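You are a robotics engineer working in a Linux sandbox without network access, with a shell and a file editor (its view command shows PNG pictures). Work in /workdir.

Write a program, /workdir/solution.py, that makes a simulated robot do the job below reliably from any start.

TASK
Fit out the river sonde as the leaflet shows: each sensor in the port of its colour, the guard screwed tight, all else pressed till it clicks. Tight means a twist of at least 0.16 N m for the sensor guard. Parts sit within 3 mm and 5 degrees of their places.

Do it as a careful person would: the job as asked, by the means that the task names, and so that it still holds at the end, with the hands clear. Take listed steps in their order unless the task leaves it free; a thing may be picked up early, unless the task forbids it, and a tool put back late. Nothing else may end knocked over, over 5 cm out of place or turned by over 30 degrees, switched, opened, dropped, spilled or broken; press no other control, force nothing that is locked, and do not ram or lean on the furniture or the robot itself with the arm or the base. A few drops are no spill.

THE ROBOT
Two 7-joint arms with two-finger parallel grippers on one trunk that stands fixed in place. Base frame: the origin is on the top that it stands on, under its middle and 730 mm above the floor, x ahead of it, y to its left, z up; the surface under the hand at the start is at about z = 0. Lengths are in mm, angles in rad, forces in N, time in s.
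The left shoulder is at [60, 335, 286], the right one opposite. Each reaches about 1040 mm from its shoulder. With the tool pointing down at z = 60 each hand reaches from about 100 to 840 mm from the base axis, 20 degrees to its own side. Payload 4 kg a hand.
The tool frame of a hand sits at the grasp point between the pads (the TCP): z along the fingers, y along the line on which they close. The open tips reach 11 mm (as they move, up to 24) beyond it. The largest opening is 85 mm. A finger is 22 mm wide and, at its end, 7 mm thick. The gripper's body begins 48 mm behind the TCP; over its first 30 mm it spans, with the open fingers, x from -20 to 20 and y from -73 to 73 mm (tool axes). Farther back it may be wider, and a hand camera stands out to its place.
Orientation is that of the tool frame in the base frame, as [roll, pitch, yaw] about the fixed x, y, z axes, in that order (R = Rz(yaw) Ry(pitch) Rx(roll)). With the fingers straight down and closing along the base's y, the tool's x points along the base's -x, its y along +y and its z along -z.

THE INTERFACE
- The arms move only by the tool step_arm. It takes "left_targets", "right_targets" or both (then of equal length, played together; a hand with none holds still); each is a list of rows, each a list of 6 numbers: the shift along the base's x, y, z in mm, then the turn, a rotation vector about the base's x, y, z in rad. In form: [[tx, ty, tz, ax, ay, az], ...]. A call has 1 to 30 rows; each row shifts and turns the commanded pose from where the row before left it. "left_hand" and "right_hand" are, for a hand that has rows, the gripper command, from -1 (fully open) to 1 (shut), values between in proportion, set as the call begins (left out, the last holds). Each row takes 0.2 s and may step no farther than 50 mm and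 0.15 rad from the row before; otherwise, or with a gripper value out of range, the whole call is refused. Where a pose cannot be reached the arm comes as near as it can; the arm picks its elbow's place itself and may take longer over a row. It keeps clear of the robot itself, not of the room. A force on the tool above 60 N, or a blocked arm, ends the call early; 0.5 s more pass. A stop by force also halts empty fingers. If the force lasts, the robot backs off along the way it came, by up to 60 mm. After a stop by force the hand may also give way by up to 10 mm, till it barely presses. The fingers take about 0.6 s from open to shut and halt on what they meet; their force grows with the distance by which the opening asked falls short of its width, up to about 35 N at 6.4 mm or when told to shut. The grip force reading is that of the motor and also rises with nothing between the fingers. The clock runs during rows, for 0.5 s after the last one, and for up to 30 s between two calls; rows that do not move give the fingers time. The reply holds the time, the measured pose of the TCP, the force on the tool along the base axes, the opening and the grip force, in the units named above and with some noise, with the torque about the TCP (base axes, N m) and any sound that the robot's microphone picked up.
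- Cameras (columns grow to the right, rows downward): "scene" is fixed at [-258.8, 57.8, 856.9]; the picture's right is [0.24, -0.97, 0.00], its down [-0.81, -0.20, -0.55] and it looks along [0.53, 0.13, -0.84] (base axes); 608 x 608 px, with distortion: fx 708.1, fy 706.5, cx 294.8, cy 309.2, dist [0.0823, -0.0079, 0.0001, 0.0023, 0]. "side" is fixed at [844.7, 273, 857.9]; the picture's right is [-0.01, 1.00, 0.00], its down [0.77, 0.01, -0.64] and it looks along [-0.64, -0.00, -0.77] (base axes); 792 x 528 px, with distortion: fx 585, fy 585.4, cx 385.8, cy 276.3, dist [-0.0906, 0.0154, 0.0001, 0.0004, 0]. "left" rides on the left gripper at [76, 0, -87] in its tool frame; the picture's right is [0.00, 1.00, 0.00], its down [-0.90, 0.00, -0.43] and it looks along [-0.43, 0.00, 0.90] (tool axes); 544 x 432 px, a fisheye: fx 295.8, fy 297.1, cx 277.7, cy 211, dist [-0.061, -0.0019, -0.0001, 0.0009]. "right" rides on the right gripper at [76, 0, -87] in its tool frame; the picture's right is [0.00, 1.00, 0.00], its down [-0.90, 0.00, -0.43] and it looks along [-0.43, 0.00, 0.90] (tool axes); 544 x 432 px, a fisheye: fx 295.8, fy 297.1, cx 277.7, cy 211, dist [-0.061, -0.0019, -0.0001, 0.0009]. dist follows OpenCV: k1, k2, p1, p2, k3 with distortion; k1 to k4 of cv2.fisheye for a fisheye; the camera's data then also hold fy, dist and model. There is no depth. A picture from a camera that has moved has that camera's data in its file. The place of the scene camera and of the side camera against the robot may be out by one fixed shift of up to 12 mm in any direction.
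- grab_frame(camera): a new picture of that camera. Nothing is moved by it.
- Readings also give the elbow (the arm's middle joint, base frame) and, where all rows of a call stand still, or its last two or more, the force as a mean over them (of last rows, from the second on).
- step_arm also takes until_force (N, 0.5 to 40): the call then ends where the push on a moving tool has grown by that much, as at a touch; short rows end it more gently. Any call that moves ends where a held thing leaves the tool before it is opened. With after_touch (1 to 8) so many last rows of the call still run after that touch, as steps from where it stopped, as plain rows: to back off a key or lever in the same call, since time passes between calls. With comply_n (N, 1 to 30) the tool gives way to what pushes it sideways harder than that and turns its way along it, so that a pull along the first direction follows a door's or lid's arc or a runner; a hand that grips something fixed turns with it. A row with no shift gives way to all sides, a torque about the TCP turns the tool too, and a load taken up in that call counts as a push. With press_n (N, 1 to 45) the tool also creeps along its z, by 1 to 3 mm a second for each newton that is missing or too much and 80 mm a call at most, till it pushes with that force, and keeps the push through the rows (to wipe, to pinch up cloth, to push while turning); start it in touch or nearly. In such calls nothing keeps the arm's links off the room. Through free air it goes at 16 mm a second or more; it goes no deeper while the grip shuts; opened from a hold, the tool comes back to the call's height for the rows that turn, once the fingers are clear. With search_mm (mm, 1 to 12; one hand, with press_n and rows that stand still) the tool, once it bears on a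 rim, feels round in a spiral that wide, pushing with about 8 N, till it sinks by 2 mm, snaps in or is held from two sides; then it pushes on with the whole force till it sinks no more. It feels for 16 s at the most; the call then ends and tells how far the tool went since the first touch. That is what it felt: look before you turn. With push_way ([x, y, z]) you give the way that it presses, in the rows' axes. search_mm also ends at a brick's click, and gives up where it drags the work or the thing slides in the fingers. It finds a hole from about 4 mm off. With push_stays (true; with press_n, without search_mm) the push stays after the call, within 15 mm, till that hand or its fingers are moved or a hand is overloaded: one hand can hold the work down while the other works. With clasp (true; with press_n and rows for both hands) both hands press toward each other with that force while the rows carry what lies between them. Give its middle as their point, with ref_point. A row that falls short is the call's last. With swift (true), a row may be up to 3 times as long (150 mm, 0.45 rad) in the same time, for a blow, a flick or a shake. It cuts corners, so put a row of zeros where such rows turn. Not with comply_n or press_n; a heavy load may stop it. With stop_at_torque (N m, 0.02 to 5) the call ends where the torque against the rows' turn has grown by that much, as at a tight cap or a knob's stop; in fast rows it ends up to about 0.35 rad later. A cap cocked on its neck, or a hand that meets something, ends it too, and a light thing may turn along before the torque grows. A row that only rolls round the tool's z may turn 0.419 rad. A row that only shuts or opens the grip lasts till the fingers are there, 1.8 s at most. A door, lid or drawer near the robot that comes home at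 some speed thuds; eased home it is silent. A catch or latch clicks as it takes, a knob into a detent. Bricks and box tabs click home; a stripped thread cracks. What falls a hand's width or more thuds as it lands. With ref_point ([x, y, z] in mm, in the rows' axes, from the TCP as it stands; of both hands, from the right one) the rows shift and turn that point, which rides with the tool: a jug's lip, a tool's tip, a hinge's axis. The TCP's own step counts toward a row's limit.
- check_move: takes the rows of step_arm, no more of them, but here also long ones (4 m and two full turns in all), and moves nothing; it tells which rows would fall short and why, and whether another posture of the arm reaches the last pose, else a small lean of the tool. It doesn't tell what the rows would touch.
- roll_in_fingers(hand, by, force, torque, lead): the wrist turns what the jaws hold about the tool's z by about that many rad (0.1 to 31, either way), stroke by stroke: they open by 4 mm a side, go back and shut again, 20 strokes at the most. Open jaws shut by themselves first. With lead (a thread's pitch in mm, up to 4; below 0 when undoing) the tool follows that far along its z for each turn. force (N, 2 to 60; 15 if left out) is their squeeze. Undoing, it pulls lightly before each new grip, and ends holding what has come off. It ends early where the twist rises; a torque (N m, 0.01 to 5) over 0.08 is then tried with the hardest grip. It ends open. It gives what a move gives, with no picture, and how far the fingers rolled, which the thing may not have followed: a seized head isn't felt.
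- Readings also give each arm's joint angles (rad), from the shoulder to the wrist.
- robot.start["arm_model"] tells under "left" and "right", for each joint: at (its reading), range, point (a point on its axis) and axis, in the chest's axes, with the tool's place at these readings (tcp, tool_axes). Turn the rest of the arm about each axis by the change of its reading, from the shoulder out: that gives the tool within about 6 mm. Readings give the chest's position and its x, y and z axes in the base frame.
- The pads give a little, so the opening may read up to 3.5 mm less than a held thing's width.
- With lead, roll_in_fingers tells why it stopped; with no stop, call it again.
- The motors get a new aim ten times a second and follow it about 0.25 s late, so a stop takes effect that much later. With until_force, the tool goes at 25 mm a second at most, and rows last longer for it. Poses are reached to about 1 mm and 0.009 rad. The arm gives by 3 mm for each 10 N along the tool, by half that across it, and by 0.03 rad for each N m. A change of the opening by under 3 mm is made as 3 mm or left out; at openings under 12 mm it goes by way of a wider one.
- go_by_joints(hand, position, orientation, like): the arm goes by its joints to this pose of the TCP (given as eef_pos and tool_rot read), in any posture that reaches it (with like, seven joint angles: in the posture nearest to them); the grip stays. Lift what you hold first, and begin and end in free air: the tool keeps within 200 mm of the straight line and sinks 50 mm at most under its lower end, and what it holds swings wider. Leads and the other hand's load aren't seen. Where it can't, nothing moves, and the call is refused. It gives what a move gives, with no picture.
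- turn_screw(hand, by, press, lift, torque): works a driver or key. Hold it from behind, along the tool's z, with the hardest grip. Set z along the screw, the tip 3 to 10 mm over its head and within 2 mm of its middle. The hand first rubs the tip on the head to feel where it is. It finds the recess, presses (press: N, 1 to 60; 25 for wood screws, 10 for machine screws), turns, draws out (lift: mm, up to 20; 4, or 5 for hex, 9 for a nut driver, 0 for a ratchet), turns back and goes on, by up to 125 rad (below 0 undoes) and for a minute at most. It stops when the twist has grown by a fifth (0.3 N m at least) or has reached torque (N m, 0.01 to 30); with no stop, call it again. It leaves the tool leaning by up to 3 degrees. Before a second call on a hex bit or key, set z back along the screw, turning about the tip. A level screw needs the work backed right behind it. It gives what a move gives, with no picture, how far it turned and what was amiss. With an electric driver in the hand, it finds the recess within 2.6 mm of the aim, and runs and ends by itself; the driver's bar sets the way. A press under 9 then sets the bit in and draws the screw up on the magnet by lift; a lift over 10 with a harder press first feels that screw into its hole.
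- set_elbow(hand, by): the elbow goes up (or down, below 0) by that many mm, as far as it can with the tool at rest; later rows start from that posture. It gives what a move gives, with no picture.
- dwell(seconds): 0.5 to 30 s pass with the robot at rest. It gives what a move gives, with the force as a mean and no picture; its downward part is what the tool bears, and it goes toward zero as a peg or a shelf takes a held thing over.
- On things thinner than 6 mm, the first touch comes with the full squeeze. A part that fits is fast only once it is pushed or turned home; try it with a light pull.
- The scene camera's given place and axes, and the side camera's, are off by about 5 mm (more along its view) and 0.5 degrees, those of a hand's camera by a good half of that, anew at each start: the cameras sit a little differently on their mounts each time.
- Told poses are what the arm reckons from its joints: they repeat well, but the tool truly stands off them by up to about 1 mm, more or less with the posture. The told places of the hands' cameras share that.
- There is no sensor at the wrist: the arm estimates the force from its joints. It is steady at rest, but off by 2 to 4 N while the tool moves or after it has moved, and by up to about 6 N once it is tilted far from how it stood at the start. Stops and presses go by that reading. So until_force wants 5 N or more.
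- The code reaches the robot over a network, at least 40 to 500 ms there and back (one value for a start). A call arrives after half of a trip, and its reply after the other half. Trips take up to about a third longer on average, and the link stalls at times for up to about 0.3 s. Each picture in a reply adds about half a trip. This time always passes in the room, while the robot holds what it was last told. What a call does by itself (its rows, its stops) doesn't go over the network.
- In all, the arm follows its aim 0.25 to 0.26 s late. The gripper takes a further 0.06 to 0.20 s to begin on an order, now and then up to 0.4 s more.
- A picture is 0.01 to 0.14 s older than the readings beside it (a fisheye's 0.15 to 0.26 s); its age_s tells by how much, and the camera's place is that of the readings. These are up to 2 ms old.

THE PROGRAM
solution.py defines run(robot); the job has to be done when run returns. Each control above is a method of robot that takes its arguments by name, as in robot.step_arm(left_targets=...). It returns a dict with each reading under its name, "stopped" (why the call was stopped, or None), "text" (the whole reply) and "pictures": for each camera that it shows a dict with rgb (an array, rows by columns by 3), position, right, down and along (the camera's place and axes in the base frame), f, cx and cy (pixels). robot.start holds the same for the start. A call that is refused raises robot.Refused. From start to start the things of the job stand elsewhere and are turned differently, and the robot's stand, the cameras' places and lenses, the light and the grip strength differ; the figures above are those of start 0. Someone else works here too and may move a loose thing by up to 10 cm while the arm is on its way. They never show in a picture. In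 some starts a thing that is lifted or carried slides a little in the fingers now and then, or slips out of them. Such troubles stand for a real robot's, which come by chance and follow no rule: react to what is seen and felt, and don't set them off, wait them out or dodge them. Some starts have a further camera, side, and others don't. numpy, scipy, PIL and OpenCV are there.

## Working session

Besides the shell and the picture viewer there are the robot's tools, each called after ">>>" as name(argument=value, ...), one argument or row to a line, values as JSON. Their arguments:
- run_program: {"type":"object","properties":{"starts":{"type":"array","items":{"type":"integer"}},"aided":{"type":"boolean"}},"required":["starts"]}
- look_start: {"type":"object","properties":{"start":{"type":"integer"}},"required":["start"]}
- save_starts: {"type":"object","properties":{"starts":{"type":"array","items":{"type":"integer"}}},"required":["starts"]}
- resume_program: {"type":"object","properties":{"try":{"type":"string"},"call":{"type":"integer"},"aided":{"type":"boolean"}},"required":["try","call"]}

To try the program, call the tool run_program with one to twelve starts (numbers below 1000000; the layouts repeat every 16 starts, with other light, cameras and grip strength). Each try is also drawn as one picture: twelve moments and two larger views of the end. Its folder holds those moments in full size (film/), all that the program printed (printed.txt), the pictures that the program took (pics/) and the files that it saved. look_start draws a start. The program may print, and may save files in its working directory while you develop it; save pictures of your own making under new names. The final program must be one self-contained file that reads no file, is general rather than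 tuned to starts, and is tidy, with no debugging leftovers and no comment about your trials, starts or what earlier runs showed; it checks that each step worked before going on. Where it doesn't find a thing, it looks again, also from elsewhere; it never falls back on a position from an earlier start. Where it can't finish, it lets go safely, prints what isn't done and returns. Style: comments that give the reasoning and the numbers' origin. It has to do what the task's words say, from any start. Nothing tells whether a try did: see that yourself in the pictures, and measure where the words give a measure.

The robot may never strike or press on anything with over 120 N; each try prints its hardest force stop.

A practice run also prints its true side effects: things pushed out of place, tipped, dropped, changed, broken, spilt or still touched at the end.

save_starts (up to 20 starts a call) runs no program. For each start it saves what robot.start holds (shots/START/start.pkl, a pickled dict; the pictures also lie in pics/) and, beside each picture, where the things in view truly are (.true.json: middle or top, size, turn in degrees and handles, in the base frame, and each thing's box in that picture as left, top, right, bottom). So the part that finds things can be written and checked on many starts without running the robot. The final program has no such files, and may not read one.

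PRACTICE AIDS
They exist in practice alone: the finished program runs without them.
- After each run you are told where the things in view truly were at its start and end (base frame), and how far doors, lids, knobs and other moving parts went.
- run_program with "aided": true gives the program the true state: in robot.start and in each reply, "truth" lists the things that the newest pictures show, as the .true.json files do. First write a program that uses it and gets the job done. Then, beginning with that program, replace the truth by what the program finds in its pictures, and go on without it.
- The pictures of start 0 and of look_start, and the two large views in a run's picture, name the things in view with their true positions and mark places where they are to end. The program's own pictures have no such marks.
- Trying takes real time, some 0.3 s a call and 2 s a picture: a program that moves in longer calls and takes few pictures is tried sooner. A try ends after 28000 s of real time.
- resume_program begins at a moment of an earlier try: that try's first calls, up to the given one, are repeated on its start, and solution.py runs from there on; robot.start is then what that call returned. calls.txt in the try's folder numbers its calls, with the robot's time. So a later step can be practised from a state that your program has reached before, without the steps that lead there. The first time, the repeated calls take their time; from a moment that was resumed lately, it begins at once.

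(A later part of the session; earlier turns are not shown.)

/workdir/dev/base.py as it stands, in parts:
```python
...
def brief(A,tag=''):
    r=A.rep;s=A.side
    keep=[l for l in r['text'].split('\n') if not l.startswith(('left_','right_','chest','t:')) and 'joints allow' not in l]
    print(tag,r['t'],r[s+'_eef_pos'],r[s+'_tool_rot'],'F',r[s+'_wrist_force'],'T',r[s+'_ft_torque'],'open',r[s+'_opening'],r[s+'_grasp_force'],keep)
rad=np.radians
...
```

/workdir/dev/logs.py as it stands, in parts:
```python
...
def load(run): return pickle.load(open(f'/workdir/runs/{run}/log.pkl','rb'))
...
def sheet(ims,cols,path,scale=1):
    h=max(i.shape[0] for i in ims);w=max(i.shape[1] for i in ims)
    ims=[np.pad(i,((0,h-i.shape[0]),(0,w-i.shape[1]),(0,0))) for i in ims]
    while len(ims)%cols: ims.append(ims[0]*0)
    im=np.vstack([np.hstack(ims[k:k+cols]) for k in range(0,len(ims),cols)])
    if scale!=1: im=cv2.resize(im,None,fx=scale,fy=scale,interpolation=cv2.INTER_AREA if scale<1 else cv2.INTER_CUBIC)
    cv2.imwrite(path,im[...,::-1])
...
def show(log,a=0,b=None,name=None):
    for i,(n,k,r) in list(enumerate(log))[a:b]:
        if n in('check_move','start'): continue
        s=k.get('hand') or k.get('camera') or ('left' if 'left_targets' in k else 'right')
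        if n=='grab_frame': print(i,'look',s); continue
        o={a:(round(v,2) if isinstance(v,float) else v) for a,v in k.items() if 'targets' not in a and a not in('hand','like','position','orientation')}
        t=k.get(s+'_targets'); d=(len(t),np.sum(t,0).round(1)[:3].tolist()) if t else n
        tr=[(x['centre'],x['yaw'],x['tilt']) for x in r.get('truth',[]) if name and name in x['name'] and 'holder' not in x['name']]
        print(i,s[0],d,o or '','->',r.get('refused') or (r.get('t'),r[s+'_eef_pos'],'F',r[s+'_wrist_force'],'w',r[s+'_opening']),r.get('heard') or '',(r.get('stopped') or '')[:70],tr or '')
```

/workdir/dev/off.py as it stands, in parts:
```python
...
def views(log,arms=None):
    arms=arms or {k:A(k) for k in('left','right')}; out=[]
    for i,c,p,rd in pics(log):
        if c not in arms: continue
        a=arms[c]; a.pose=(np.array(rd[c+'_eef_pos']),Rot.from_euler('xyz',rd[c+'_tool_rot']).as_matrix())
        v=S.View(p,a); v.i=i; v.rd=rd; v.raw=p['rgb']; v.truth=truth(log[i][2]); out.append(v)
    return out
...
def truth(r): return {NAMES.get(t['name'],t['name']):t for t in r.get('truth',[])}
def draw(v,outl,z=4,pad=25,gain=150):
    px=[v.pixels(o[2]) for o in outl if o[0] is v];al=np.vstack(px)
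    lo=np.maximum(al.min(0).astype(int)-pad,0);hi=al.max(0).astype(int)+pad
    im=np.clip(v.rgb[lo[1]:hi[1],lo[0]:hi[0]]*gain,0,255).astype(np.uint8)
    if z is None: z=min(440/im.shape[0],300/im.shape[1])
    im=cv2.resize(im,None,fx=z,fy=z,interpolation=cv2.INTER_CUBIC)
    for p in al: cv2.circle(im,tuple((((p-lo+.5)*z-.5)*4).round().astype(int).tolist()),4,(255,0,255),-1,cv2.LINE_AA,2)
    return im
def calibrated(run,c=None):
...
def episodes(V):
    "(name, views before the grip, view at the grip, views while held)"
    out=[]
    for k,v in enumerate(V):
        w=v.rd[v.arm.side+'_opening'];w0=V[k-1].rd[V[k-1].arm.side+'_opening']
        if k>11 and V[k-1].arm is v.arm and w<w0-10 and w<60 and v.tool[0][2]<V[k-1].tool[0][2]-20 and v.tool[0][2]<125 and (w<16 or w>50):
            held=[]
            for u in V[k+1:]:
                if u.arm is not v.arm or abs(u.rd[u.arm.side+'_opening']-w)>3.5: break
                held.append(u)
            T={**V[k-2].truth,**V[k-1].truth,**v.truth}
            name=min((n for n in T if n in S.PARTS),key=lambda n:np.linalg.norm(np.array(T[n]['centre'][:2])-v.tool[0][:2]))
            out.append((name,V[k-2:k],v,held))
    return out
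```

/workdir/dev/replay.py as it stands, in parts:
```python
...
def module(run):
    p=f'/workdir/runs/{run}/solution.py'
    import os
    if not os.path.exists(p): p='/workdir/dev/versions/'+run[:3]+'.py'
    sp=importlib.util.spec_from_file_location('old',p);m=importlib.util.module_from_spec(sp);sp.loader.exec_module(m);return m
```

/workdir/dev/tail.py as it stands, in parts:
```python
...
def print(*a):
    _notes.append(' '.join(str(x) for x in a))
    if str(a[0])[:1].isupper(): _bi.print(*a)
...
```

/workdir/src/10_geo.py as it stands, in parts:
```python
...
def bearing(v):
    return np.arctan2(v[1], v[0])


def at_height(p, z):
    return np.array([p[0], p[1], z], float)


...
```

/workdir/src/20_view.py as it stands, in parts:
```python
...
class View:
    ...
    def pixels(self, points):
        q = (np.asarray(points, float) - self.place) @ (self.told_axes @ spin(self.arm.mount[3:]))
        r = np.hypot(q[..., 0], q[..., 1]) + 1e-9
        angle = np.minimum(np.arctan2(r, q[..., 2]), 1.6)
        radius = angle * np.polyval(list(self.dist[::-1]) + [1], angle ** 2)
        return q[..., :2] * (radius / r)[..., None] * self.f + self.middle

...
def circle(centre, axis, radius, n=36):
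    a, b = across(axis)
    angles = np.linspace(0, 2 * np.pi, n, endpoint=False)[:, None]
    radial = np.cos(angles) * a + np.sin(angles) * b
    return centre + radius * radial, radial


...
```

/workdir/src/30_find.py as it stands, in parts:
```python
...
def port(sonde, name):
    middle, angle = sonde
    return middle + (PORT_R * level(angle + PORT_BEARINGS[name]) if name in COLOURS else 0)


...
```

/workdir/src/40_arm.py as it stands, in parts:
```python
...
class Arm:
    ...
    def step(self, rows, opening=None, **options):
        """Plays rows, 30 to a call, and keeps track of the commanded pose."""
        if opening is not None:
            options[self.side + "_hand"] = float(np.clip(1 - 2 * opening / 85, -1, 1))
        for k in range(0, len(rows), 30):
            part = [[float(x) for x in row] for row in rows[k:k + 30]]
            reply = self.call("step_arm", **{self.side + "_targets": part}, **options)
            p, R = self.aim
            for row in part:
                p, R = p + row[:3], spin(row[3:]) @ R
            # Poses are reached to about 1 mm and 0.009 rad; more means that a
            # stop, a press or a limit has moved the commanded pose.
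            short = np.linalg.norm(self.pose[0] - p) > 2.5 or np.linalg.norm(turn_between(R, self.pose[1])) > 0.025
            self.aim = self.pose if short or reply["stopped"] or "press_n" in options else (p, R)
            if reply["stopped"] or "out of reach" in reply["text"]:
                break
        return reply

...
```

```bash
cd /workdir; tail -22 runs/014_start16/notes.txt; cd dev; python3 -c "
from logs import *
log=load('014_start16');show(log,124,170,'pH')" | cut -c1-230
```

```text
112 touch red 10.0
114 search red 1.4
115 push red 0.1 True
121 sight blue 0.82 0.86 [385.9 261.8   7. ]
124 close blue right 0.86 [ 0.26  0.01 -0.    0.    0.    0.  ]
141 hold blue 0.82 [0.4 0.4 2.9] [-0.   0.1 -0. ]
147 hold blue 0.49 [-0.3  0.6 -0.7] [-0.  5. -0.]
151 touch blue 13.5
153 search blue 4.6
155 push blue -2.4 False
155 Trouble: the blue sensor does not click
160 hold blue 0.77 [-1.2  0.5 -0.4] [-0.  -5.6 -0. ]
163 hold blue 0.57 [ 2.7  1.1 -3.8] [-0.   2.8 -0. ]
165 touch blue 7.0
167 search blue 6.8
167 Trouble: the blue sensor does not go in
172 hold blue 0.72 [-1.4  0.6 -0.7] [-0.  -6.7 -0. ]
178 hold blue 0.56 [ 2.6  0.9 -3.8] [-0.   1.6 -0. ]
182 touch blue 6.7
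184 search blue 6.4
184 Trouble: the blue sensor does not go in
185 Not done: the blue sensor could not be fitted
124 look right
125 r (2, [1.0, 0.5, 0.0])  -> (206.6, [382.6, 259.6, 126.3], 'F', [0.2, 1.2, -0.1], 'w', 31.6)   [([385.0, 262.0, 47.0], -141.0, 0)]
126 r (2, [0.1, 0.2, -0.1])  -> (207.6, [382.7, 259.7, 126.1], 'F', [-0.4, 1.3, -0.2], 'w', 31.6)   [([385.0, 262.0, 47.0], -141.0, 0)]
127 r (2, [-0.0, 0.1, 0.1])  -> (208.6, [383.6, 260.0, 126.2], 'F', [-0.1, 1.3, -0.3], 'w', 31.6)   [([385.0, 262.0, 47.0], -141.0, 0)]
128 r (8, [-0.9, -0.2, -38.2]) {'until_force': 8.0} -> (211.0, [382.2, 260.3, 88.4], 'F', [-0.8, 2.7, -0.2], 'w', 31.6)   [([385.0, 262.0, 47.0], -141.0, 0)]
129 r (2, [0.5, -0.5, -0.4])  -> (212.0, [382.9, 259.9, 87.6], 'F', [-1.9, 2.0, -0.1], 'w', 31.6)   [([385.0, 262.0, 47.0], -141.0, 0)]
130 r (2, [-0.2, -0.1, 0.4])  -> (213.0, [383.0, 259.7, 87.7], 'F', [-1.3, 1.9, -0.4], 'w', 31.6)   [([385.0, 262.0, 47.0], -141.0, 0)]
131 r (2, [-0.3, 0.1, 0.3])  -> (214.0, [382.0, 259.4, 87.7], 'F', [0.0, 2.3, -0.2], 'w', 31.6)   [([385.0, 262.0, 47.0], -141.0, 0)]
132 r (3, [0.0, 0.0, 0.0]) {'right_hand': 1.0} -> (215.6, [382.1, 259.5, 88.6], 'F', [0.1, 2.1, -0.3], 'w', 11.5)   [([385.0, 261.0, 47.0], -141.0, 0)]
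133 r (1, [0.0, 0.0, 0.0])  -> (216.4, [382.1, 259.5, 88.6], 'F', [0.1, 2.1, -0.4], 'w', 11.5)   [([385.0, 261.0, 47.0], -141.0, 0)]
134 look right
135 r (6, [0.0, 0.0, 120.0])  -> (218.4, [382.1, 260.0, 207.8], 'F', [0.0, 2.9, -0.2], 'w', 11.5)   [([385.0, 262.0, 166.0], -141.0, 0)]
136 r (1, [0.0, 0.0, 0.0])  -> (219.2, [382.3, 259.9, 207.7], 'F', [-0.1, 2.8, 0.5], 'w', 11.5)   [([385.0, 262.0, 166.0], -141.0, 0)]
137 look right
139 r (18, [-101.1, -127.0, 42.6])  -> (223.8, [281.2, 132.8, 251.0], 'F', [0.4, 1.7, 0.6], 'w', 11.5)   [([283.0, 129.0, 208.0], 130.0, 0)]
140 r (1, [0.0, 0.0, 0.0])  -> (224.5, [281.2, 132.9, 250.9], 'F', [0.3, 1.8, 0.6], 'w', 11.5)   [([283.0, 130.0, 208.0], 130.0, 0)]
141 look right
142 r (2, [-0.1, 0.1, -0.2])  -> (225.9, [281.0, 132.9, 250.9], 'F', [-0.9, 2.6, -0.8], 'w', 11.5)   [([283.0, 130.0, 208.0], 130.0, 0)]
143 r (2, [0.1, 0.1, -0.2])  -> (226.9, [281.3, 132.9, 250.7], 'F', [-0.7, 2.2, -1.0], 'w', 11.5)   [([283.0, 130.0, 208.0], 130.0, 1)]
144 r (2, [-0.2, 0.1, -0.0])  -> (227.9, [281.3, 133.0, 250.3], 'F', [-0.2, 1.8, 0.2], 'w', 11.5)   [([283.0, 130.0, 207.0], 130.0, 0)]
145 r (16, [0.0, 0.0, -76.6]) {'until_force': 8} -> (231.8, [281.0, 133.0, 173.5], 'F', [-0.7, 0.4, 1.8], 'w', 11.5)   [([283.0, 130.0, 129.0], 131.0, 0)]
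146 r (1, [0.0, 0.0, 0.0])  -> (232.6, [281.1, 132.9, 173.3], 'F', [-0.7, 0.3, 1.7], 'w', 11.5)   [([283.0, 130.0, 129.0], 131.0, 0)]
147 look right
148 r (2, [0.0, 0.1, 0.4])  -> (234.0, [281.0, 132.9, 174.3], 'F', [-1.5, 1.1, 0.8], 'w', 11.5)   [([283.0, 130.0, 130.0], 131.0, 0)]
149 r (2, [0.1, 0.1, -0.6])  -> (235.0, [280.9, 132.8, 173.3], 'F', [-0.4, 2.0, 0.0], 'w', 11.5)   [([283.0, 130.0, 129.0], 131.0, 1)]
150 r (2, [0.2, 0.2, 0.4])  -> (236.0, [281.0, 133.1, 173.4], 'F', [0.6, 0.6, 0.1], 'w', 11.5)   [([283.0, 130.0, 129.0], 131.0, 0)]
151 r (17, [0.0, 0.0, -24.7]) {'until_force': 6} -> (238.1, [281.4, 133.2, 167.2], 'F', [-0.1, 1.5, 1.8], 'w', 11.5)  stopped in row 8 (right hand): the force on the tool changed by as muc [([283.0, 130.0, 123.0], 131.0, 0)]
152 r (5, [0.0, 0.0, 0.0]) {'press_n': 12, 'search_mm': 4, 'push_way': [0, 0, -1]} -> (246.8, [280.0, 136.2, 158.2], 'F', [-2.2, 1.7, 2.4], 'w', 11.5)  stopped in row 5 (right hand): it sank and bears again, or is held fro [([282.
153 r (9, [0.0, 0.0, -12.5]) {'until_force': 6} -> (248.3, [279.9, 136.2, 158.3], 'F', [-0.2, 2.1, 2.1], 'w', 11.5)  stopped in row 4 (right hand): the force on the tool changed by as muc [([282.0, 131.0, 115.0], 131.0, 5)]
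154 r (17, [0.0, 0.0, -24.6]) {'until_force': 22} -> (251.3, [279.2, 138.2, 157.8], 'F', [-1.1, 0.9, 2.0], 'w', 11.5)  stopped in row 12 (right hand): the force on the tool changed by as mu [([282.0, 132.0, 115.0], 131.0, 6)]
155 r (17, [0.0, 0.0, -24.1]) {'until_force': 32} -> (255.3, [278.4, 139.6, 151.3], 'F', [-4.2, -3.2, 32.6], 'w', 11.5)   [([281.0, 133.0, 113.0], 131.0, 8)]
156 r (7, [0.0, 0.0, 138.7])  -> (257.3, [279.8, 136.5, 271.6], 'F', [-1.9, 1.5, 0.3], 'w', 11.5)   [([283.0, 130.0, 234.0], 131.0, 6)]
158 r (3, [1.3, -3.5, -20.9])  -> (258.6, [281.3, 133.1, 250.9], 'F', [-1.7, 1.1, 0.5], 'w', 11.5)   [([285.0, 127.0, 213.0], 131.0, 6)]
159 r (1, [0.0, 0.0, 0.0])  -> (259.4, [281.2, 133.2, 251.0], 'F', [-1.6, 1.1, 0.5], 'w', 11.5)   [([285.0, 127.0, 213.0], 131.0, 6)]
160 look right
161 r (16, [0.0, 0.0, -77.3]) {'until_force': 8} -> (263.6, [281.7, 133.3, 173.5], 'F', [-0.8, 2.8, 1.0], 'w', 11.5)   [([285.0, 127.0, 136.0], 131.0, 6)]
162 r (1, [0.0, 0.0, 0.0])  -> (264.4, [281.7, 133.2, 173.5], 'F', [-0.8, 2.8, 1.2], 'w', 11.5)   [([285.0, 127.0, 136.0], 131.0, 6)]
163 look right
164 r (2, [-0.6, -0.2, 0.2])  -> (265.8, [280.9, 132.7, 173.6], 'F', [-1.1, 1.6, 0.7], 'w', 11.5)   [([284.0, 127.0, 136.0], 131.0, 6)]
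165 r (17, [0.0, 0.0, -24.9]) {'until_force': 6} -> (268.9, [280.9, 133.6, 160.7], 'F', [0.0, -0.2, 2.8], 'w', 11.5)  stopped in row 12 (right hand): the force on the tool changed by as mu [([284.0, 128.0, 123.0], 131.0, 6)]
166 r (5, [0.0, 0.0, 0.0]) {'press_n': 12, 'search_mm': 4, 'push_way': [0, 0, -1]} -> (286.1, [281.0, 133.1, 160.3], 'F', [-0.1, 0.1, 9.4], 'w', 11.5)   [([285.0, 127.0, 123.0], 129.0, 7)]
167 r (10, [0.0, 0.0, -14.6]) {'until_force': 6} -> (287.4, [280.0, 133.1, 160.5], 'F', [-0.7, 1.3, 2.8], 'w', 11.5)  stopped in row 4 (right hand): the force on the tool changed by as muc [([284.0, 127.0, 123.0], 130.0, 7)]
168 r (7, [0.0, 0.0, 129.5])  -> (289.5, [279.5, 132.5, 290.5], 'F', [-0.1, 0.4, -0.5], 'w', 11.5)   [([283.0, 126.0, 253.0], 130.0, 7)]
```

```bash
cd /workdir; grep -h -E "touch|search|push" runs/014_start*/notes.txt | awk '{printf "%s %s %s %s; ", $2,$3,$4,$5; if($2=="push") print ""}' | sed 's/touch //; s/search [a-z]*/s/g; s/push [a-z]*/p/' | column -c 200; for s in 17 19 20 23 27; do echo == $s; grep -E "wiper" runs/014_start$s/notes.txt; done
```

```text
== 17
191 sight wiper 0.68 0.86 [342.8 113.    7. ]
194 close wiper right 0.84 [-0.11  0.25 -0.    0.    0.   -0.03]
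211 hold wiper 0.62 [1.  0.9 1.4] [0.  0.8 0.7]
217 hold wiper 0.55 [1.4 1.2 0.5] [-0.  2. -0.]
221 touch wiper 11.9
223 search wiper 10.0
223 Trouble: the wiper does not go in
228 hold wiper 0.64 [0.2 1.2 0.7] [-0.   0.4  0.8]
234 hold wiper 0.53 [ 0.6  1.3 -0.3] [-0.   2.7  2.5]
238 touch wiper 10.0
240 search wiper 8.1
240 Trouble: the wiper does not go in
245 hold wiper 0.55 [ 0.   0.5 -1.4] [-0.   0.2  1.4]
249 hold wiper 0.45 [-0.2  1.2 -0.4] [-0.   1.2  2.5]
253 touch wiper 8.0
255 search wiper 6.7
255 Trouble: the wiper does not go in
256 Not done: the wiper could not be fitted
== 19
193 sight wiper 0.61 0.97 [346.4  40.4   7. ]
196 close wiper right 0.76 [ 0.68 -0.37 -0.    0.    0.    0.01]
213 hold wiper 0.7 [ 1.4 -0.6 -0.8] [ 0.  -1.   0.5]
219 hold wiper 0.53 [ 1.1  0.7 -1. ] [-0.   2.7 -5.5]
223 touch wiper 9.9
225 search wiper 7.5
225 Trouble: the wiper does not go in
230 hold wiper 0.58 [-1.7 -0.5 -0.2] [ 0.   1.2 -1.9]
236 hold wiper 0.57 [-0.6  0.6 -1.7] [0.  2.  0.6]
240 touch wiper 7.5
242 search wiper -2.6
242 push wiper -2.6 True
== 20
185 sight wiper 0.7 0.89 [205.8  72.8   7. ]
188 close wiper right 0.76 [ 0.17  0.1  -0.    0.   -0.    0.01]
203 hold wiper 0.6 [ 1.2 -0.4 -1.3] [0.  3.3 3.9]
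209 hold wiper 0.57 [ 1.8 -0.3 -1.5] [0.  1.4 3.9]
213 touch wiper 10.1
215 search wiper 7.7
215 Trouble: the wiper does not go in
220 hold wiper 0.66 [-0.2  0.6 -1.6] [ 0.   2.6 -1.8]
226 hold wiper 0.49 [-1.1  0.9 -0.9] [-0.   2.4 -1.3]
230 touch wiper 7.6
232 search wiper 6.2
232 Trouble: the wiper does not go in
237 hold wiper 0.74 [-1.3  1.  -1.6] [ 0.   1.9 -1.9]
243 hold wiper 0.45 [ 1.  -1.  -1.5] [0.  0.2 6.2]
247 touch wiper 8.2
249 search wiper 6.4
249 Trouble: the wiper does not go in
250 Not done: the wiper could not be fitted
== 23
182 sight wiper 0.64 0.86 [429.8 243.1   7. ]
185 close wiper left 0.89 [ 0.02  0.23 -0.    0.    0.   -0.01]
202 hold wiper 0.64 [-0.3 -0.2  0.1] [0.  0.6 1. ]
208 hold wiper 0.58 [ 0.1  0.7 -0.8] [0.  0.9 2. ]
212 touch wiper 9.3
214 search wiper 7.0
214 Trouble: the wiper does not go in
219 hold wiper 0.62 [-0.6 -0.2 -1.3] [0.  0.5 0.6]
225 hold wiper 0.57 [-0.6  0.7 -1.1] [0.  0.7 1.5]
229 touch wiper 6.9
231 search wiper 5.0
233 push wiper -3.0 False
233 Trouble: the wiper does not click
238 hold wiper 0.4 [1.7 0.7 0.7] [-0.   2.2 -2. ]
241 hold wiper 0.45 [2.9 0.6 0.2] [0.  2.2 1.9]
242 touch wiper 0.8
244 push wiper -2.9 False
244 Trouble: the wiper does not click
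245 Not done: the wiper could not be fitted
== 27
190 sight wiper 0.67 0.89 [313.6 179.8   7. ]
193 close wiper right 0.7 [ 0.4  -0.33 -0.    0.    0.    0.04]
208 hold wiper 0.64 [ 0.1  0.4 -0.3] [-0.  -0.4  2.2]
214 hold wiper 0.4 [ 2.1  0.1 -1.5] [-0.  -0.6  3.4]
218 touch wiper 10.1
220 search wiper 7.3
220 Trouble: the wiper does not go in
225 hold wiper 0.64 [-2.   0.8 -0.5] [0.  0.7 0.5]
231 hold wiper 0.36 [ 0.  -0.4 -1.1] [-0.  -1.1  9.4]
233 touch wiper 7.5
235 search wiper 5.3
237 push wiper -3.3 False
237 Trouble: the wiper does not click
242 hold wiper 0.43 [-0.5  1.3  0.8] [-0.  -4.1  0.4]
245 hold wiper 0.47 [-0.4  0.5  0.2] [-0.   1.2  0.9]
248 touch wiper -3.1
250 push wiper -3.2 False
250 Trouble: the wiper does not click
251 Not done: the wiper could not be fittedbash: column: command not found
```

```bash
cd /workdir; grep -h -E "touch" runs/014_start*/notes.txt | awk '{printf "%s %s; ", $3,$4}'; echo; cd dev; python3 - <<'E'
from off import *
ims=[]
for n,i in((17,217),(19,219),(20,209),(23,208),(26,227),(27,214)):
    run=f'014_start{n}';log=load(run);V=calibrated(run)
    v=[v for v in V if v.i==i][0];s=v.arm.sonde
    P=np.vstack([S.circle(S.at_height(s[0],83),S.UP,3.5,12)[0],[S.at_height(s[0],93)]])
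    c=v.pixels(P).mean(0).astype(int)
    ims.append(draw(v,[(v,0,P)],7,36))
    print(n,s[0],v.arm.mount,v.tool[0]);show(log,i+3,i+7,'wiper')
sheet(ims,3,'o.png')
E
```

```text
yellow 1.3; red 10.0; blue 13.5; blue 7.0; blue 6.7; yellow 1.5; red 2.4; blue 1.4; green 1.9; wiper 11.9; wiper 10.0; wiper 8.0; yellow 1.3; red 1.7; blue 1.4; yellow 10.1; red 1.4; blue 1.2; green 10.1; wiper 9.9; wiper 7.5; yellow 1.5; red 1.5; blue 1.1; green 1.6; wiper 10.1; wiper 7.6; wiper 8.2; yellow 1.2; red 9.7; blue 1.0; yellow 1.3; red 2.3; blue 1.0; green 1.2; wiper 9.3; wiper 6.9; wiper 0.8; yellow 1.5; red 1.4; blue 1.3; yellow 1.1; red 9.9; blue 1.1; green 9.9; wiper 9.9; guard -4.6; sinker 1.6; yellow 1.6; red 1.4; blue 2.1; green 1.1; wiper 10.1; wiper 7.5; wiper -3.1; 
17 [270.29  29.27  83.5 ] [2.12 3.23 0.46 0.   0.   0.  ] [269.5  28.9 201.4]
220 r (2, [-0.6, -0.6, -0.4])  -> (328.0, [269.2, 29.2, 200.8], 'F', [-0.9, -0.3, -0.7], 'w', 13.7)   [([275.0, 30.0, 142.0], -80.0, 2)]
221 r (17, [0.0, 0.0, -25.0]) {'until_force': 6} -> (330.4, [269.5, 29.3, 192.7], 'F', [0.1, 0.1, 1.2], 'w', 13.7)  stopped in row 9 (right hand): the force on the tool changed by as muc [([275.0, 31.0, 134.0], -80.0, 2)]
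222 r (5, [0.0, 0.0, 0.0]) {'press_n': 12, 'search_mm': 4, 'push_way': [0, 0, -1]} -> (347.7, [270.4, 30.5, 190.9], 'F', [0.3, -2.2, 8.4], 'w', 14.0)   [([276.0, 32.0, 134.0], -76.0, 2)]
223 r (13, [0.0, 0.0, -18.1]) {'until_force': 6} -> (349.2, [270.3, 30.4, 190.8], 'F', [0.0, -0.1, 0.1], 'w', 14.0)  stopped in row 4 (right hand): the force on the tool changed by as muc [([275.0, 32.0, 134.0], -76.0, 2)]
19 [ 218.44 -119.54   84.04] [ 0.97 -2.28  1.84 -0.   -0.   -0.  ] [ 218.5 -119.6  200.8]
222 r (2, [0.1, -0.6, 0.2])  -> (312.1, [217.3, -119.6, 201.6], 'F', [-0.8, 0.5, 1.4], 'w', 14.0)   [([225.0, -120.0, 144.0], -92.0, 2)]
223 r (18, [0.0, 0.0, -25.7]) {'until_force': 6} -> (314.8, [217.6, -119.9, 190.8], 'F', [-1.0, 1.0, 2.1], 'w', 14.0)  stopped in row 11 (right hand): the force on the tool changed by as mu [([225.0, -120.0, 134.0], -92.0, 2)]
224 r (5, [0.0, 0.0, 0.0]) {'press_n': 12, 'search_mm': 4, 'push_way': [0, 0, -1]} -> (332.0, [217.4, -119.4, 188.5], 'F', [0.9, 0.0, 7.2], 'w', 13.6)   [([225.0, -118.0, 134.0], -79.0, 1)]
225 r (11, [0.0, 0.0, -15.6]) {'until_force': 6} -> (333.3, [216.9, -119.7, 188.4], 'F', [-0.2, 0.2, 1.2], 'w', 13.6)  stopped in row 4 (right hand): the force on the tool changed by as muc [([225.0, -118.0, 134.0], -80.0, 1)]
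20 [320.74  79.66  83.7 ] [-1.27  1.24  0.35  0.    0.    0.  ] [321.1  80.  201.6]
212 r (2, [0.4, 1.0, 0.4])  -> (299.6, [320.2, 80.3, 201.1], 'F', [1.1, -0.7, -1.3], 'w', 13.9)   [([326.0, 80.0, 144.0], -90.0, 1)]
213 r (17, [0.0, 0.0, -24.8]) {'until_force': 6} -> (302.1, [320.0, 80.4, 191.4], 'F', [0.8, 0.0, 0.1], 'w', 13.9)  stopped in row 10 (right hand): the force on the tool changed by as mu [([325.0, 80.0, 134.0], -90.0, 1)]
214 r (5, [0.0, 0.0, 0.0]) {'press_n': 12, 'search_mm': 4, 'push_way': [0, 0, -1]} -> (319.3, [320.0, 80.3, 189.0], 'F', [0.2, 1.1, 7.7], 'w', 13.7)   [([326.0, 82.0, 134.0], -78.0, 1)]
215 r (11, [0.0, 0.0, -15.7]) {'until_force': 6} -> (320.6, [319.5, 80.0, 189.0], 'F', [-1.4, 0.6, 1.1], 'w', 13.7)  stopped in row 4 (right hand): the force on the tool changed by as muc [([325.0, 81.0, 134.0], -79.0, 1)]
23 [319.52  80.12  83.64] [ 2.53 -2.03  1.9   0.    0.   -0.  ] [319.7  80.5 200.9]
211 l (2, [-0.2, 0.5, -0.2])  -> (297.5, [319.4, 80.8, 200.4], 'F', [0.7, 0.2, -0.5], 'w', 13.7)   [([326.0, 82.0, 145.0], -80.0, 1)]
212 l (17, [0.0, 0.0, -25.0]) {'until_force': 6} -> (300.2, [319.8, 80.0, 189.7], 'F', [0.5, 0.2, 1.0], 'w', 13.7)  stopped in row 11 (left hand): the force on the tool changed by as muc [([326.0, 81.0, 134.0], -80.0, 1)]
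213 l (5, [0.0, 0.0, 0.0]) {'press_n': 12, 'search_mm': 4, 'push_way': [0, 0, -1]} -> (317.4, [319.9, 80.8, 187.4], 'F', [1.1, -0.7, 8.1], 'w', 13.7)   [([326.0, 82.0, 134.0], -74.0, 3)]
214 l (11, [0.0, 0.0, -15.0]) {'until_force': 6} -> (318.8, [320.0, 82.4, 187.4], 'F', [0.2, 1.6, 0.8], 'w', 13.7)  stopped in row 4 (left hand): the force on the tool changed by as much [([325.0, 83.0, 134.0], -74.0, 3)]
26 [269.37 129.2   83.61] [-1.52 -1.35 -0.16  0.    0.01  0.  ] [268.7 129.1 201.8]
230 r (2, [0.1, -0.4, 0.8])  -> (344.0, [269.4, 129.4, 201.4], 'F', [-1.0, -1.6, -0.4], 'w', 13.9)   [([276.0, 130.0, 145.0], -91.0, 1)]
231 r (17, [0.0, 0.0, -25.3]) {'until_force': 6} -> (346.7, [269.5, 128.7, 191.0], 'F', [-2.2, -2.5, 0.9], 'w', 13.9)  stopped in row 11 (right hand): the force on the tool changed by as mu [([276.0, 129.0, 134.0], -91.0, 1)]
232 r (5, [0.0, 0.0, 0.0]) {'press_n': 12, 'search_mm': 4, 'push_way': [0, 0, -1]} -> (355.5, [272.3, 129.7, 180.1], 'F', [-4.4, -2.5, 2.4], 'w', 13.9) snap stopped in row 5 (right hand): it sank and bears again, or is held fro [([279.0, 130.0, 124.0], -87.0, 2)]
233 r (5, [0.0, 0.0, -7.0]) {'until_force': 6} -> (356.9, [272.3, 129.7, 180.0], 'F', [-3.7, -2.4, 2.0], 'w', 13.9)  stopped in row 4 (right hand): the force on the tool changed by as muc [([278.0, 130.0, 124.0], -87.0, 2)]
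27 [270.28  29.43  83.68] [ 2.08 -0.18  6.41  0.    0.01  0.  ] [269.3  30.5 201.1]
217 r (2, [-0.0, 0.3, 0.6])  -> (374.2, [269.8, 28.9, 201.4], 'F', [0.3, -0.4, -1.0], 'w', 13.9)   [([276.0, 29.0, 144.0], -91.0, 2)]
218 r (18, [0.0, 0.0, -25.6]) {'until_force': 6} -> (377.3, [269.9, 29.4, 190.9], 'F', [0.3, -1.2, -0.4], 'w', 13.9)  stopped in row 11 (right hand): the force on the tool changed by as mu [([276.0, 29.0, 134.0], -91.0, 2)]
219 r (5, [0.0, 0.0, 0.0]) {'press_n': 12, 'search_mm': 4, 'push_way': [0, 0, -1]} -> (394.9, [269.8, 29.9, 188.3], 'F', [1.7, -0.3, 6.0], 'w', 13.7)   [([276.0, 32.0, 134.0], -77.0, 2)]
220 r (11, [0.0, 0.0, -15.5]) {'until_force': 6} -> (396.5, [269.4, 29.3, 188.1], 'F', [-0.2, -0.2, -0.5], 'w', 13.7)  stopped in row 4 (right hand): the force on the tool changed by as muc [([275.0, 31.0, 134.0], -77.0, 2)]
```

View /workdir/dev/o.png

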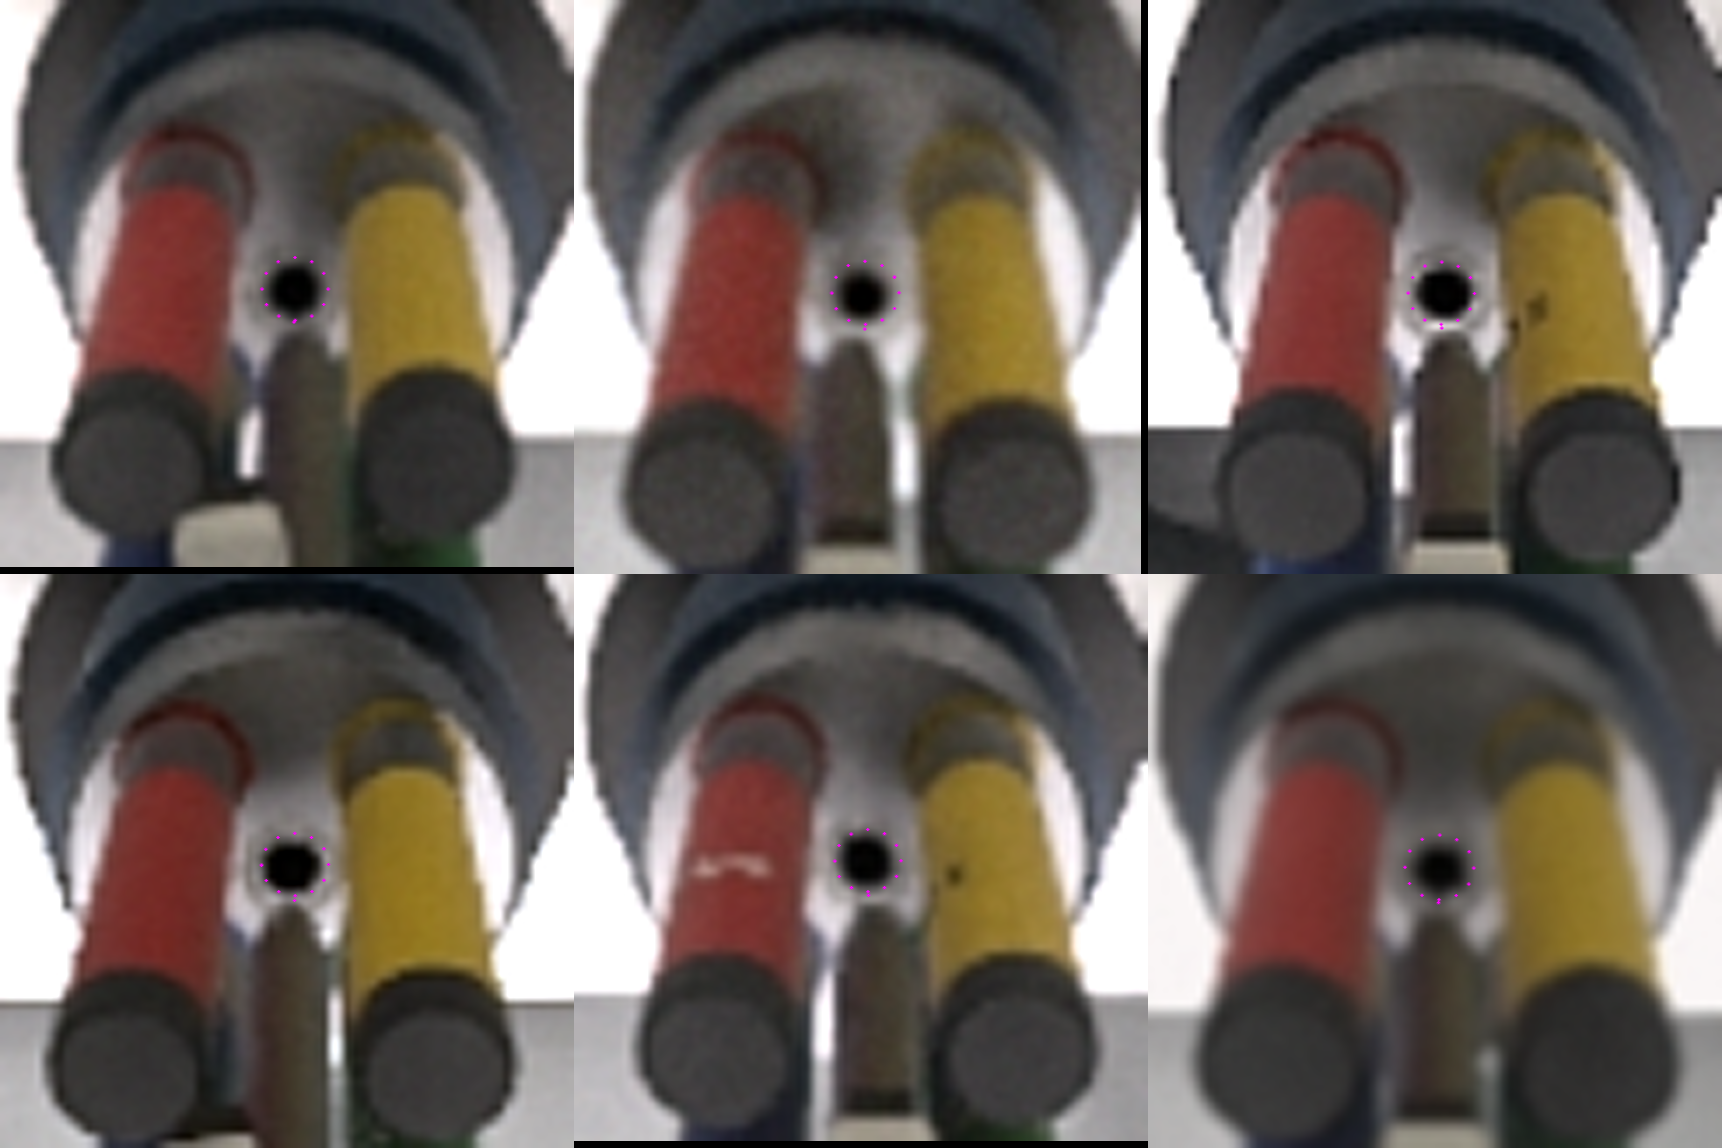

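```bash
cd /workdir/dev; cat > t11.py <<'E'
from off import *
import glob
def carries(log):
    "for each carry: name, list of (i, centre in tool, yaw rel, tilt) until first touch"
    out=[];cur=None
    for i,(n,k,r) in enumerate(log):
        if n!='step_arm' or 'refused' in r: continue
        s='left' if 'left_targets' in k else 'right'
        p=np.array(r[s+'_eef_pos']);R=Rot.from_euler('xyz',r[s+'_tool_rot']).as_matrix();T=truth(r)
        if k.get(s+'_hand')==1.0 and p[2]<125:
            c=[m for m in T if m in S.PARTS]
            if not c: continue
            name=min(c,key=lambda m:np.linalg.norm(np.array(T[m]['centre'][:2])-p[:2]));cur=[name,s,r[s+'_grasp_force'],r[s+'_opening'],[]];out.append(cur)
            pre=truth(log[i-1][2]).get(name);cur.append(pre and pre['yaw'])
        if cur and (r['stopped'] or k.get(s+'_hand',1)<1): cur=None
        if cur and cur[0] in T and s==cur[1]:
            t=T[cur[0]];cur[4].append((i,R.T@(t['centre']-p),(t['yaw']-np.degrees(S.bearing(R[:,1]))+180)%360-180,t['tilt'],t['yaw']))
    return out
if __name__=='__main__':
  for f in sorted(glob.glob('/workdir/runs/'+sys.argv[1]+'*/log.pkl')):
    run=f.split('/')[-2]
    for name,s,F,w,tr,pre in carries(load(run)):
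        if len(tr)<4: continue
        c=np.array([t[1] for t in tr]);y=np.unwrap([t[2] for t in tr],period=360)
        print(run[4:],name,s[0],F,w,'d',(c[-3:].mean(0)-c[:2].mean(0)).round(1),'z:',' '.join('%.0f'%v for v in c[:,2]-c[:2,2].mean()).replace('-0','0'),'| spin at grip',pre and tr[0][4]-pre,'later %.0f'%(y[-1]-y[0]),'tilt',tr[0][3],tr[-1][3])
E
python3 t11.py 014
```

```text
start16 yellow r 36.0 11.5 d [ 0.4 -0.   0.3] z: 0 0 0 0 0 0 0 0 0 0 0 1 1 | spin at grip 0.0 later -0 tilt 0 0
start16 red r 35.8 11.5 d [ 0.1 -0.9 -0.2] z: 0 0 0 0 0 0 0 0 0 0 0 0 0 -1 0 | spin at grip 0.0 later -0 tilt 1 0
start16 blue r 36.1 11.5 d [-0.3  0.2  2.7] z: 0 0 0 0 1 1 1 1 2 3 3 3 3 3 | spin at grip 0.0 later 2 tilt 0 0
start17 yellow r 34.5 11.6 d [-0.7 -0.4  0.3] z: 0 0 0 0 0 1 1 0 0 0 0 0 | spin at grip 0.0 later 0 tilt 0 0
start17 red r 34.8 11.6 d [ 0.3 -0.3  0.8] z: 0 0 0 0 0 0 0 0 0 2 1 | spin at grip 0.0 later 1 tilt 0 0
start17 blue r 34.5 11.6 d [ 0.6  0.3 -0.3] z: 0 0 -1 0 0 0 0 0 0 -1 0 0 0 0 | spin at grip 0.0 later -0 tilt 0 0
start17 green r 34.3 12.0 d [-0.3 -0.9 -0.1] z: 0 0 0 0 0 0 0 -1 1 0 0 0 0 0 0 | spin at grip 0.0 later 1 tilt 0 1
start17 wiper r 34.5 14.0 d [-0.8 -0.6  2.2] z: 0 0 0 0 2 2 2 2 2 2 2 2 2 2 | spin at grip 0.0 later 9 tilt 1 2
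start18 yellow r 26.3 11.5 d [-0.8  0.3  0.2] z: 0 0 0 0 0 0 0 0 0 0 0 0 0 1 | spin at grip 0.0 later -0 tilt 0 0
start18 red r 26.6 11.5 d [ 0.3 -0.3  0. ] z: 0 0 0 0 0 0 0 0 0 0 0 0 | spin at grip 0.0 later 0 tilt 0 0
start18 blue r 26.6 12.1 d [-0.1  0.4  0.3] z: 0 0 0 0 0 0 0 0 0 0 0 | spin at grip 0.0 later 0 tilt 0 0
start18 green r 26.7 12.1 d [ 0.3  0.3 -0.2] z: 0 0 0 0 0 -1 0 | spin at grip 0.0 later 0 tilt 1 1
start19 yellow r 29.3 11.5 d [ 0.8 -0.3  0. ] z: 0 0 0 0 0 0 0 0 0 0 -1 0 0 0 | spin at grip 0.0 later -0 tilt 0 0
start19 red r 29.6 11.5 d [-0.1 -0.3  0.2] z: 0 0 0 0 0 0 0 -1 -1 0 0 0 0 | spin at grip 0.0 later 0 tilt 1 0
start19 blue r 30.0 11.5 d [-1.  -1.2 -0.5] z: 0 0 0 -1 0 -1 0 0 -1 -1 0 | spin at grip 0.0 later 0 tilt 0 0
start19 green r 29.6 11.9 d [ 1.7  0.1 -0.4] z: 0 0 0 -1 0 0 0 0 0 0 0 -1 0 -1 | spin at grip 0.0 later -0 tilt 0 0
start19 wiper r 30.0 14.0 d [ 0.1 -1.1  0.1] z: 0 0 0 0 0 1 0 0 0 1 0 0 0 1 | spin at grip 0.0 later -0 tilt 1 2
start20 yellow r 31.8 11.5 d [-0.4  0.6 -0.3] z: 0 0 0 0 0 0 0 0 0 0 0 0 | spin at grip 0.0 later -0 tilt 0 0
start20 red r 31.7 12.0 d [-0.2  0.1  0.4] z: 0 0 0 0 0 0 0 0 1 0 0 | spin at grip 0.0 later 0 tilt 0 0
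start20 blue r 31.7 12.0 d [-0.1  0.5 -0.2] z: 0 0 0 0 0 0 0 0 0 -1 0 | spin at grip 0.0 later -0 tilt 1 0
start20 green r 31.8 12.0 d [ 0.9 -0.2  0.2] z: 0 0 1 0 0 0 0 1 0 0 0 0 | spin at grip 0.0 later 1 tilt 1 0
start20 wiper r 31.4 13.9 d [0.6 0.2 0.3] z: 0 0 0 0 0 0 0 0 0 0 0 0 1 0 | spin at grip 0.0 later 0 tilt 1 1
start21 yellow r 31.3 11.5 d [-0.1  0.3  0.3] z: 0 0 0 0 0 0 0 0 0 -1 0 1 0 0 | spin at grip 0.0 later -0 tilt 0 0
start21 red r 30.6 11.5 d [-0.7 -0.2  0.1] z: 0 0 0 0 0 0 0 0 0 0 -1 0 0 0 0 | spin at grip 0.0 later -1 tilt 1 1
start21 blue r 30.9 12.0 d [ 0.3 -0.8 -0.2] z: 0 0 0 0 0 0 0 0 0 0 0 0 0 | spin at grip 0.0 later -0 tilt 1 0
start23 yellow l 27.7 11.5 d [-0.6  1.  -0.1] z: 0 0 0 0 0 0 0 0 0 0 | spin at grip 0.0 later 0 tilt 0 0
start23 red l 27.9 12.0 d [0.5 0.5 1.2] z: 0 0 1 1 1 1 1 1 1 0 1 1 1 1 | spin at grip 0.0 later 1 tilt 0 0
start23 blue l 28.5 11.5 d [ 0.8 -0.1 -0.3] z: 0 0 0 0 0 0 0 0 0 0 0 0 | spin at grip 0.0 later 0 tilt 0 0
start23 green l 27.6 12.0 d [-0.8  0.4 -0.1] z: 0 0 0 0 0 0 0 0 0 0 | spin at grip 0.0 later 0 tilt 1 0
start23 wiper l 27.6 13.9 d [-0.3 -1.  -0.7] z: 0 0 0 -1 -1 0 -1 -1 0 -1 0 -1 -1 -1 | spin at grip 0.0 later 10 tilt 1 1
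start25 yellow r 36.9 11.7 d [-0.5  0.5 -0. ] z: 0 0 1 0 0 0 0 0 0 0 0 0 -1 0 | spin at grip 0.0 later -0 tilt 0 0
start25 red r 36.9 11.7 d [ 0.3 -0.3 -0. ] z: 0 0 0 1 0 0 0 0 0 0 0 0 0 0 | spin at grip 0.0 later 0 tilt 0 0
start25 blue r 36.8 11.7 d [-1.   0.6 -0. ] z: 0 0 0 0 0 0 0 0 0 0 0 0 -1 | spin at grip 0.0 later 1 tilt 0 0
start25 green r 37.0 12.1 d [-0.3 -0.4 -0.5] z: 0 0 0 -1 -1 -1 -1 | spin at grip 1.0 later -0 tilt 0 0
start26 yellow r 31.9 12.1 d [ 0.9 -0.7  0. ] z: 0 0 -1 -1 0 0 -1 0 0 0 0 0 | spin at grip 0.0 later 0 tilt 1 0
start26 red r 31.6 11.6 d [-0.3 -0.5 -0.5] z: 0 0 -1 0 0 0 -1 -1 0 0 0 -1 0 0 | spin at grip 0.0 later -0 tilt 0 0
start26 blue r 31.6 11.6 d [ 0.3 -0.1 -0. ] z: 0 0 -1 -1 0 -1 -1 0 0 0 -1 0 0 0 | spin at grip 0.0 later 1 tilt 1 1
start26 green l 31.9 12.1 d [ 0.6  0.  -0.2] z: 0 0 0 0 1 -1 0 0 -1 0 0 0 0 0 0 | spin at grip 0.0 later 0 tilt 0 0
start26 wiper r 32.0 13.9 d [ 0.6 -0.5 -0. ] z: 0 0 0 0 0 0 0 0 0 1 0 0 0 -1 | spin at grip 0.0 later 0 tilt 1 1
start26 guard r 32.0 55.3 d [-0.3  0.   0.1] z: 0 0 0 0 -1 -1 0 0 -1 -1 0 0 0 0 0 0 | spin at grip 162.0 later -162 tilt 90 1
start26 sinker l 32.0 58.0 d [0.4 0.4 0.5] z: 0 0 1 0 1 0 0 0 1 0 1 0 1 0 | spin at grip -1.0 later 0 tilt 0 0
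start27 yellow r 35.5 11.5 d [-0.1 -0.4  0.1] z: 0 0 0 0 0 0 0 0 0 0 0 | spin at grip 0.0 later 0 tilt 0 0
start27 red r 35.5 11.5 d [ 0.2  0.3 -0.6] z: 0 0 0 0 0 0 0 0 0 0 0 0 -1 -1 | spin at grip 0.0 later -0 tilt 0 0
start27 blue r 35.4 11.5 d [-0.1 -1.1  0. ] z: 0 0 0 0 0 0 0 0 1 0 0 0 | spin at grip 0.0 later -0 tilt 0 0
start27 green r 35.5 11.5 d [ 0.2 -0.3 -0.3] z: 0 0 0 0 -1 0 0 0 0 0 -1 0 0 0 0 0 | spin at grip -1.0 later 0 tilt 0 0
start27 wiper r 35.8 13.9 d [-0.4  0.4  0.1] z: 0 0 1 0 0 0 0 0 1 1 0 -1 0 0 | spin at grip 0.0 later 0 tilt 1 2
```

```bash
cd /workdir/dev; python3 - <<'E'
from t11 import *
rows=[]
for f in sorted(glob.glob('/workdir/runs/01[34]*/log.pkl')):
    run=f.split('/')[-2]
    for name,s,F,w,tr,pre in carries(load(run)):
        if name in S.COLOURS: rows.append((round(tr[0][2]%30),w))
print(sorted(rows))
ims=[]
for n,ii in((16,(108,147)),(19,(66,178)),(21,(108,)),(26,(75,108,185)),(23,(70,)),(27,(70,))):
    run=f'014_start{n}';log=load(run);V=calibrated(run)
    L=[l.split() for l in open(f'/workdir/runs/{run}/notes.txt')]
    T=[(int(L[k-1][0]),l[2],l[3]) for k,l in enumerate(L) if l[1]=='touch' and l[2] in S.COLOURS]
    for i,name,z in T:
        if (float(z)>8 or len(ims)%3==2) and len(ims)<12:
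            v=[v for v in V if v.i==i][0];s=v.arm.sonde;p=S.port(s,name)
            P=np.vstack([S.circle(S.at_height(p,84),S.UP,7,12)[0],[S.at_height(p,93)]])
            im=draw(v,[(v,0,P)],6,26);cv2.putText(im,f'{n} {z}',(5,20),0,.7,(255,0,255),2);ims.append(im)
sheet(ims,4,'o.png')
E
```

```text
[(1, 12.1), (2, 12.0), (2, 12.0), (8, 12.0), (9, 11.5), (9, 11.5), (9, 11.5), (9, 12.0), (9, 12.0), (9, 12.1), (10, 11.5), (10, 11.5), (10, 11.5), (10, 11.5), (10, 11.6), (10, 11.6), (10, 11.6), (10, 11.6), (10, 11.9), (11, 11.6), (11, 11.6), (18, 11.5), (18, 11.5), (18, 12.0), (18, 12.0), (19, 11.5), (19, 11.5), (19, 11.5), (19, 11.5), (20, 11.5), (20, 11.5), (20, 11.6), (20, 11.6), (20, 11.7), (20, 11.7), (20, 11.7), (21, 12.0), (21, 12.1), (21, 12.1), (22, 12.0), (28, 11.5), (28, 11.5), (29, 12.0), (29, 12.1), (30, 11.9), (30, 12.0)]
```

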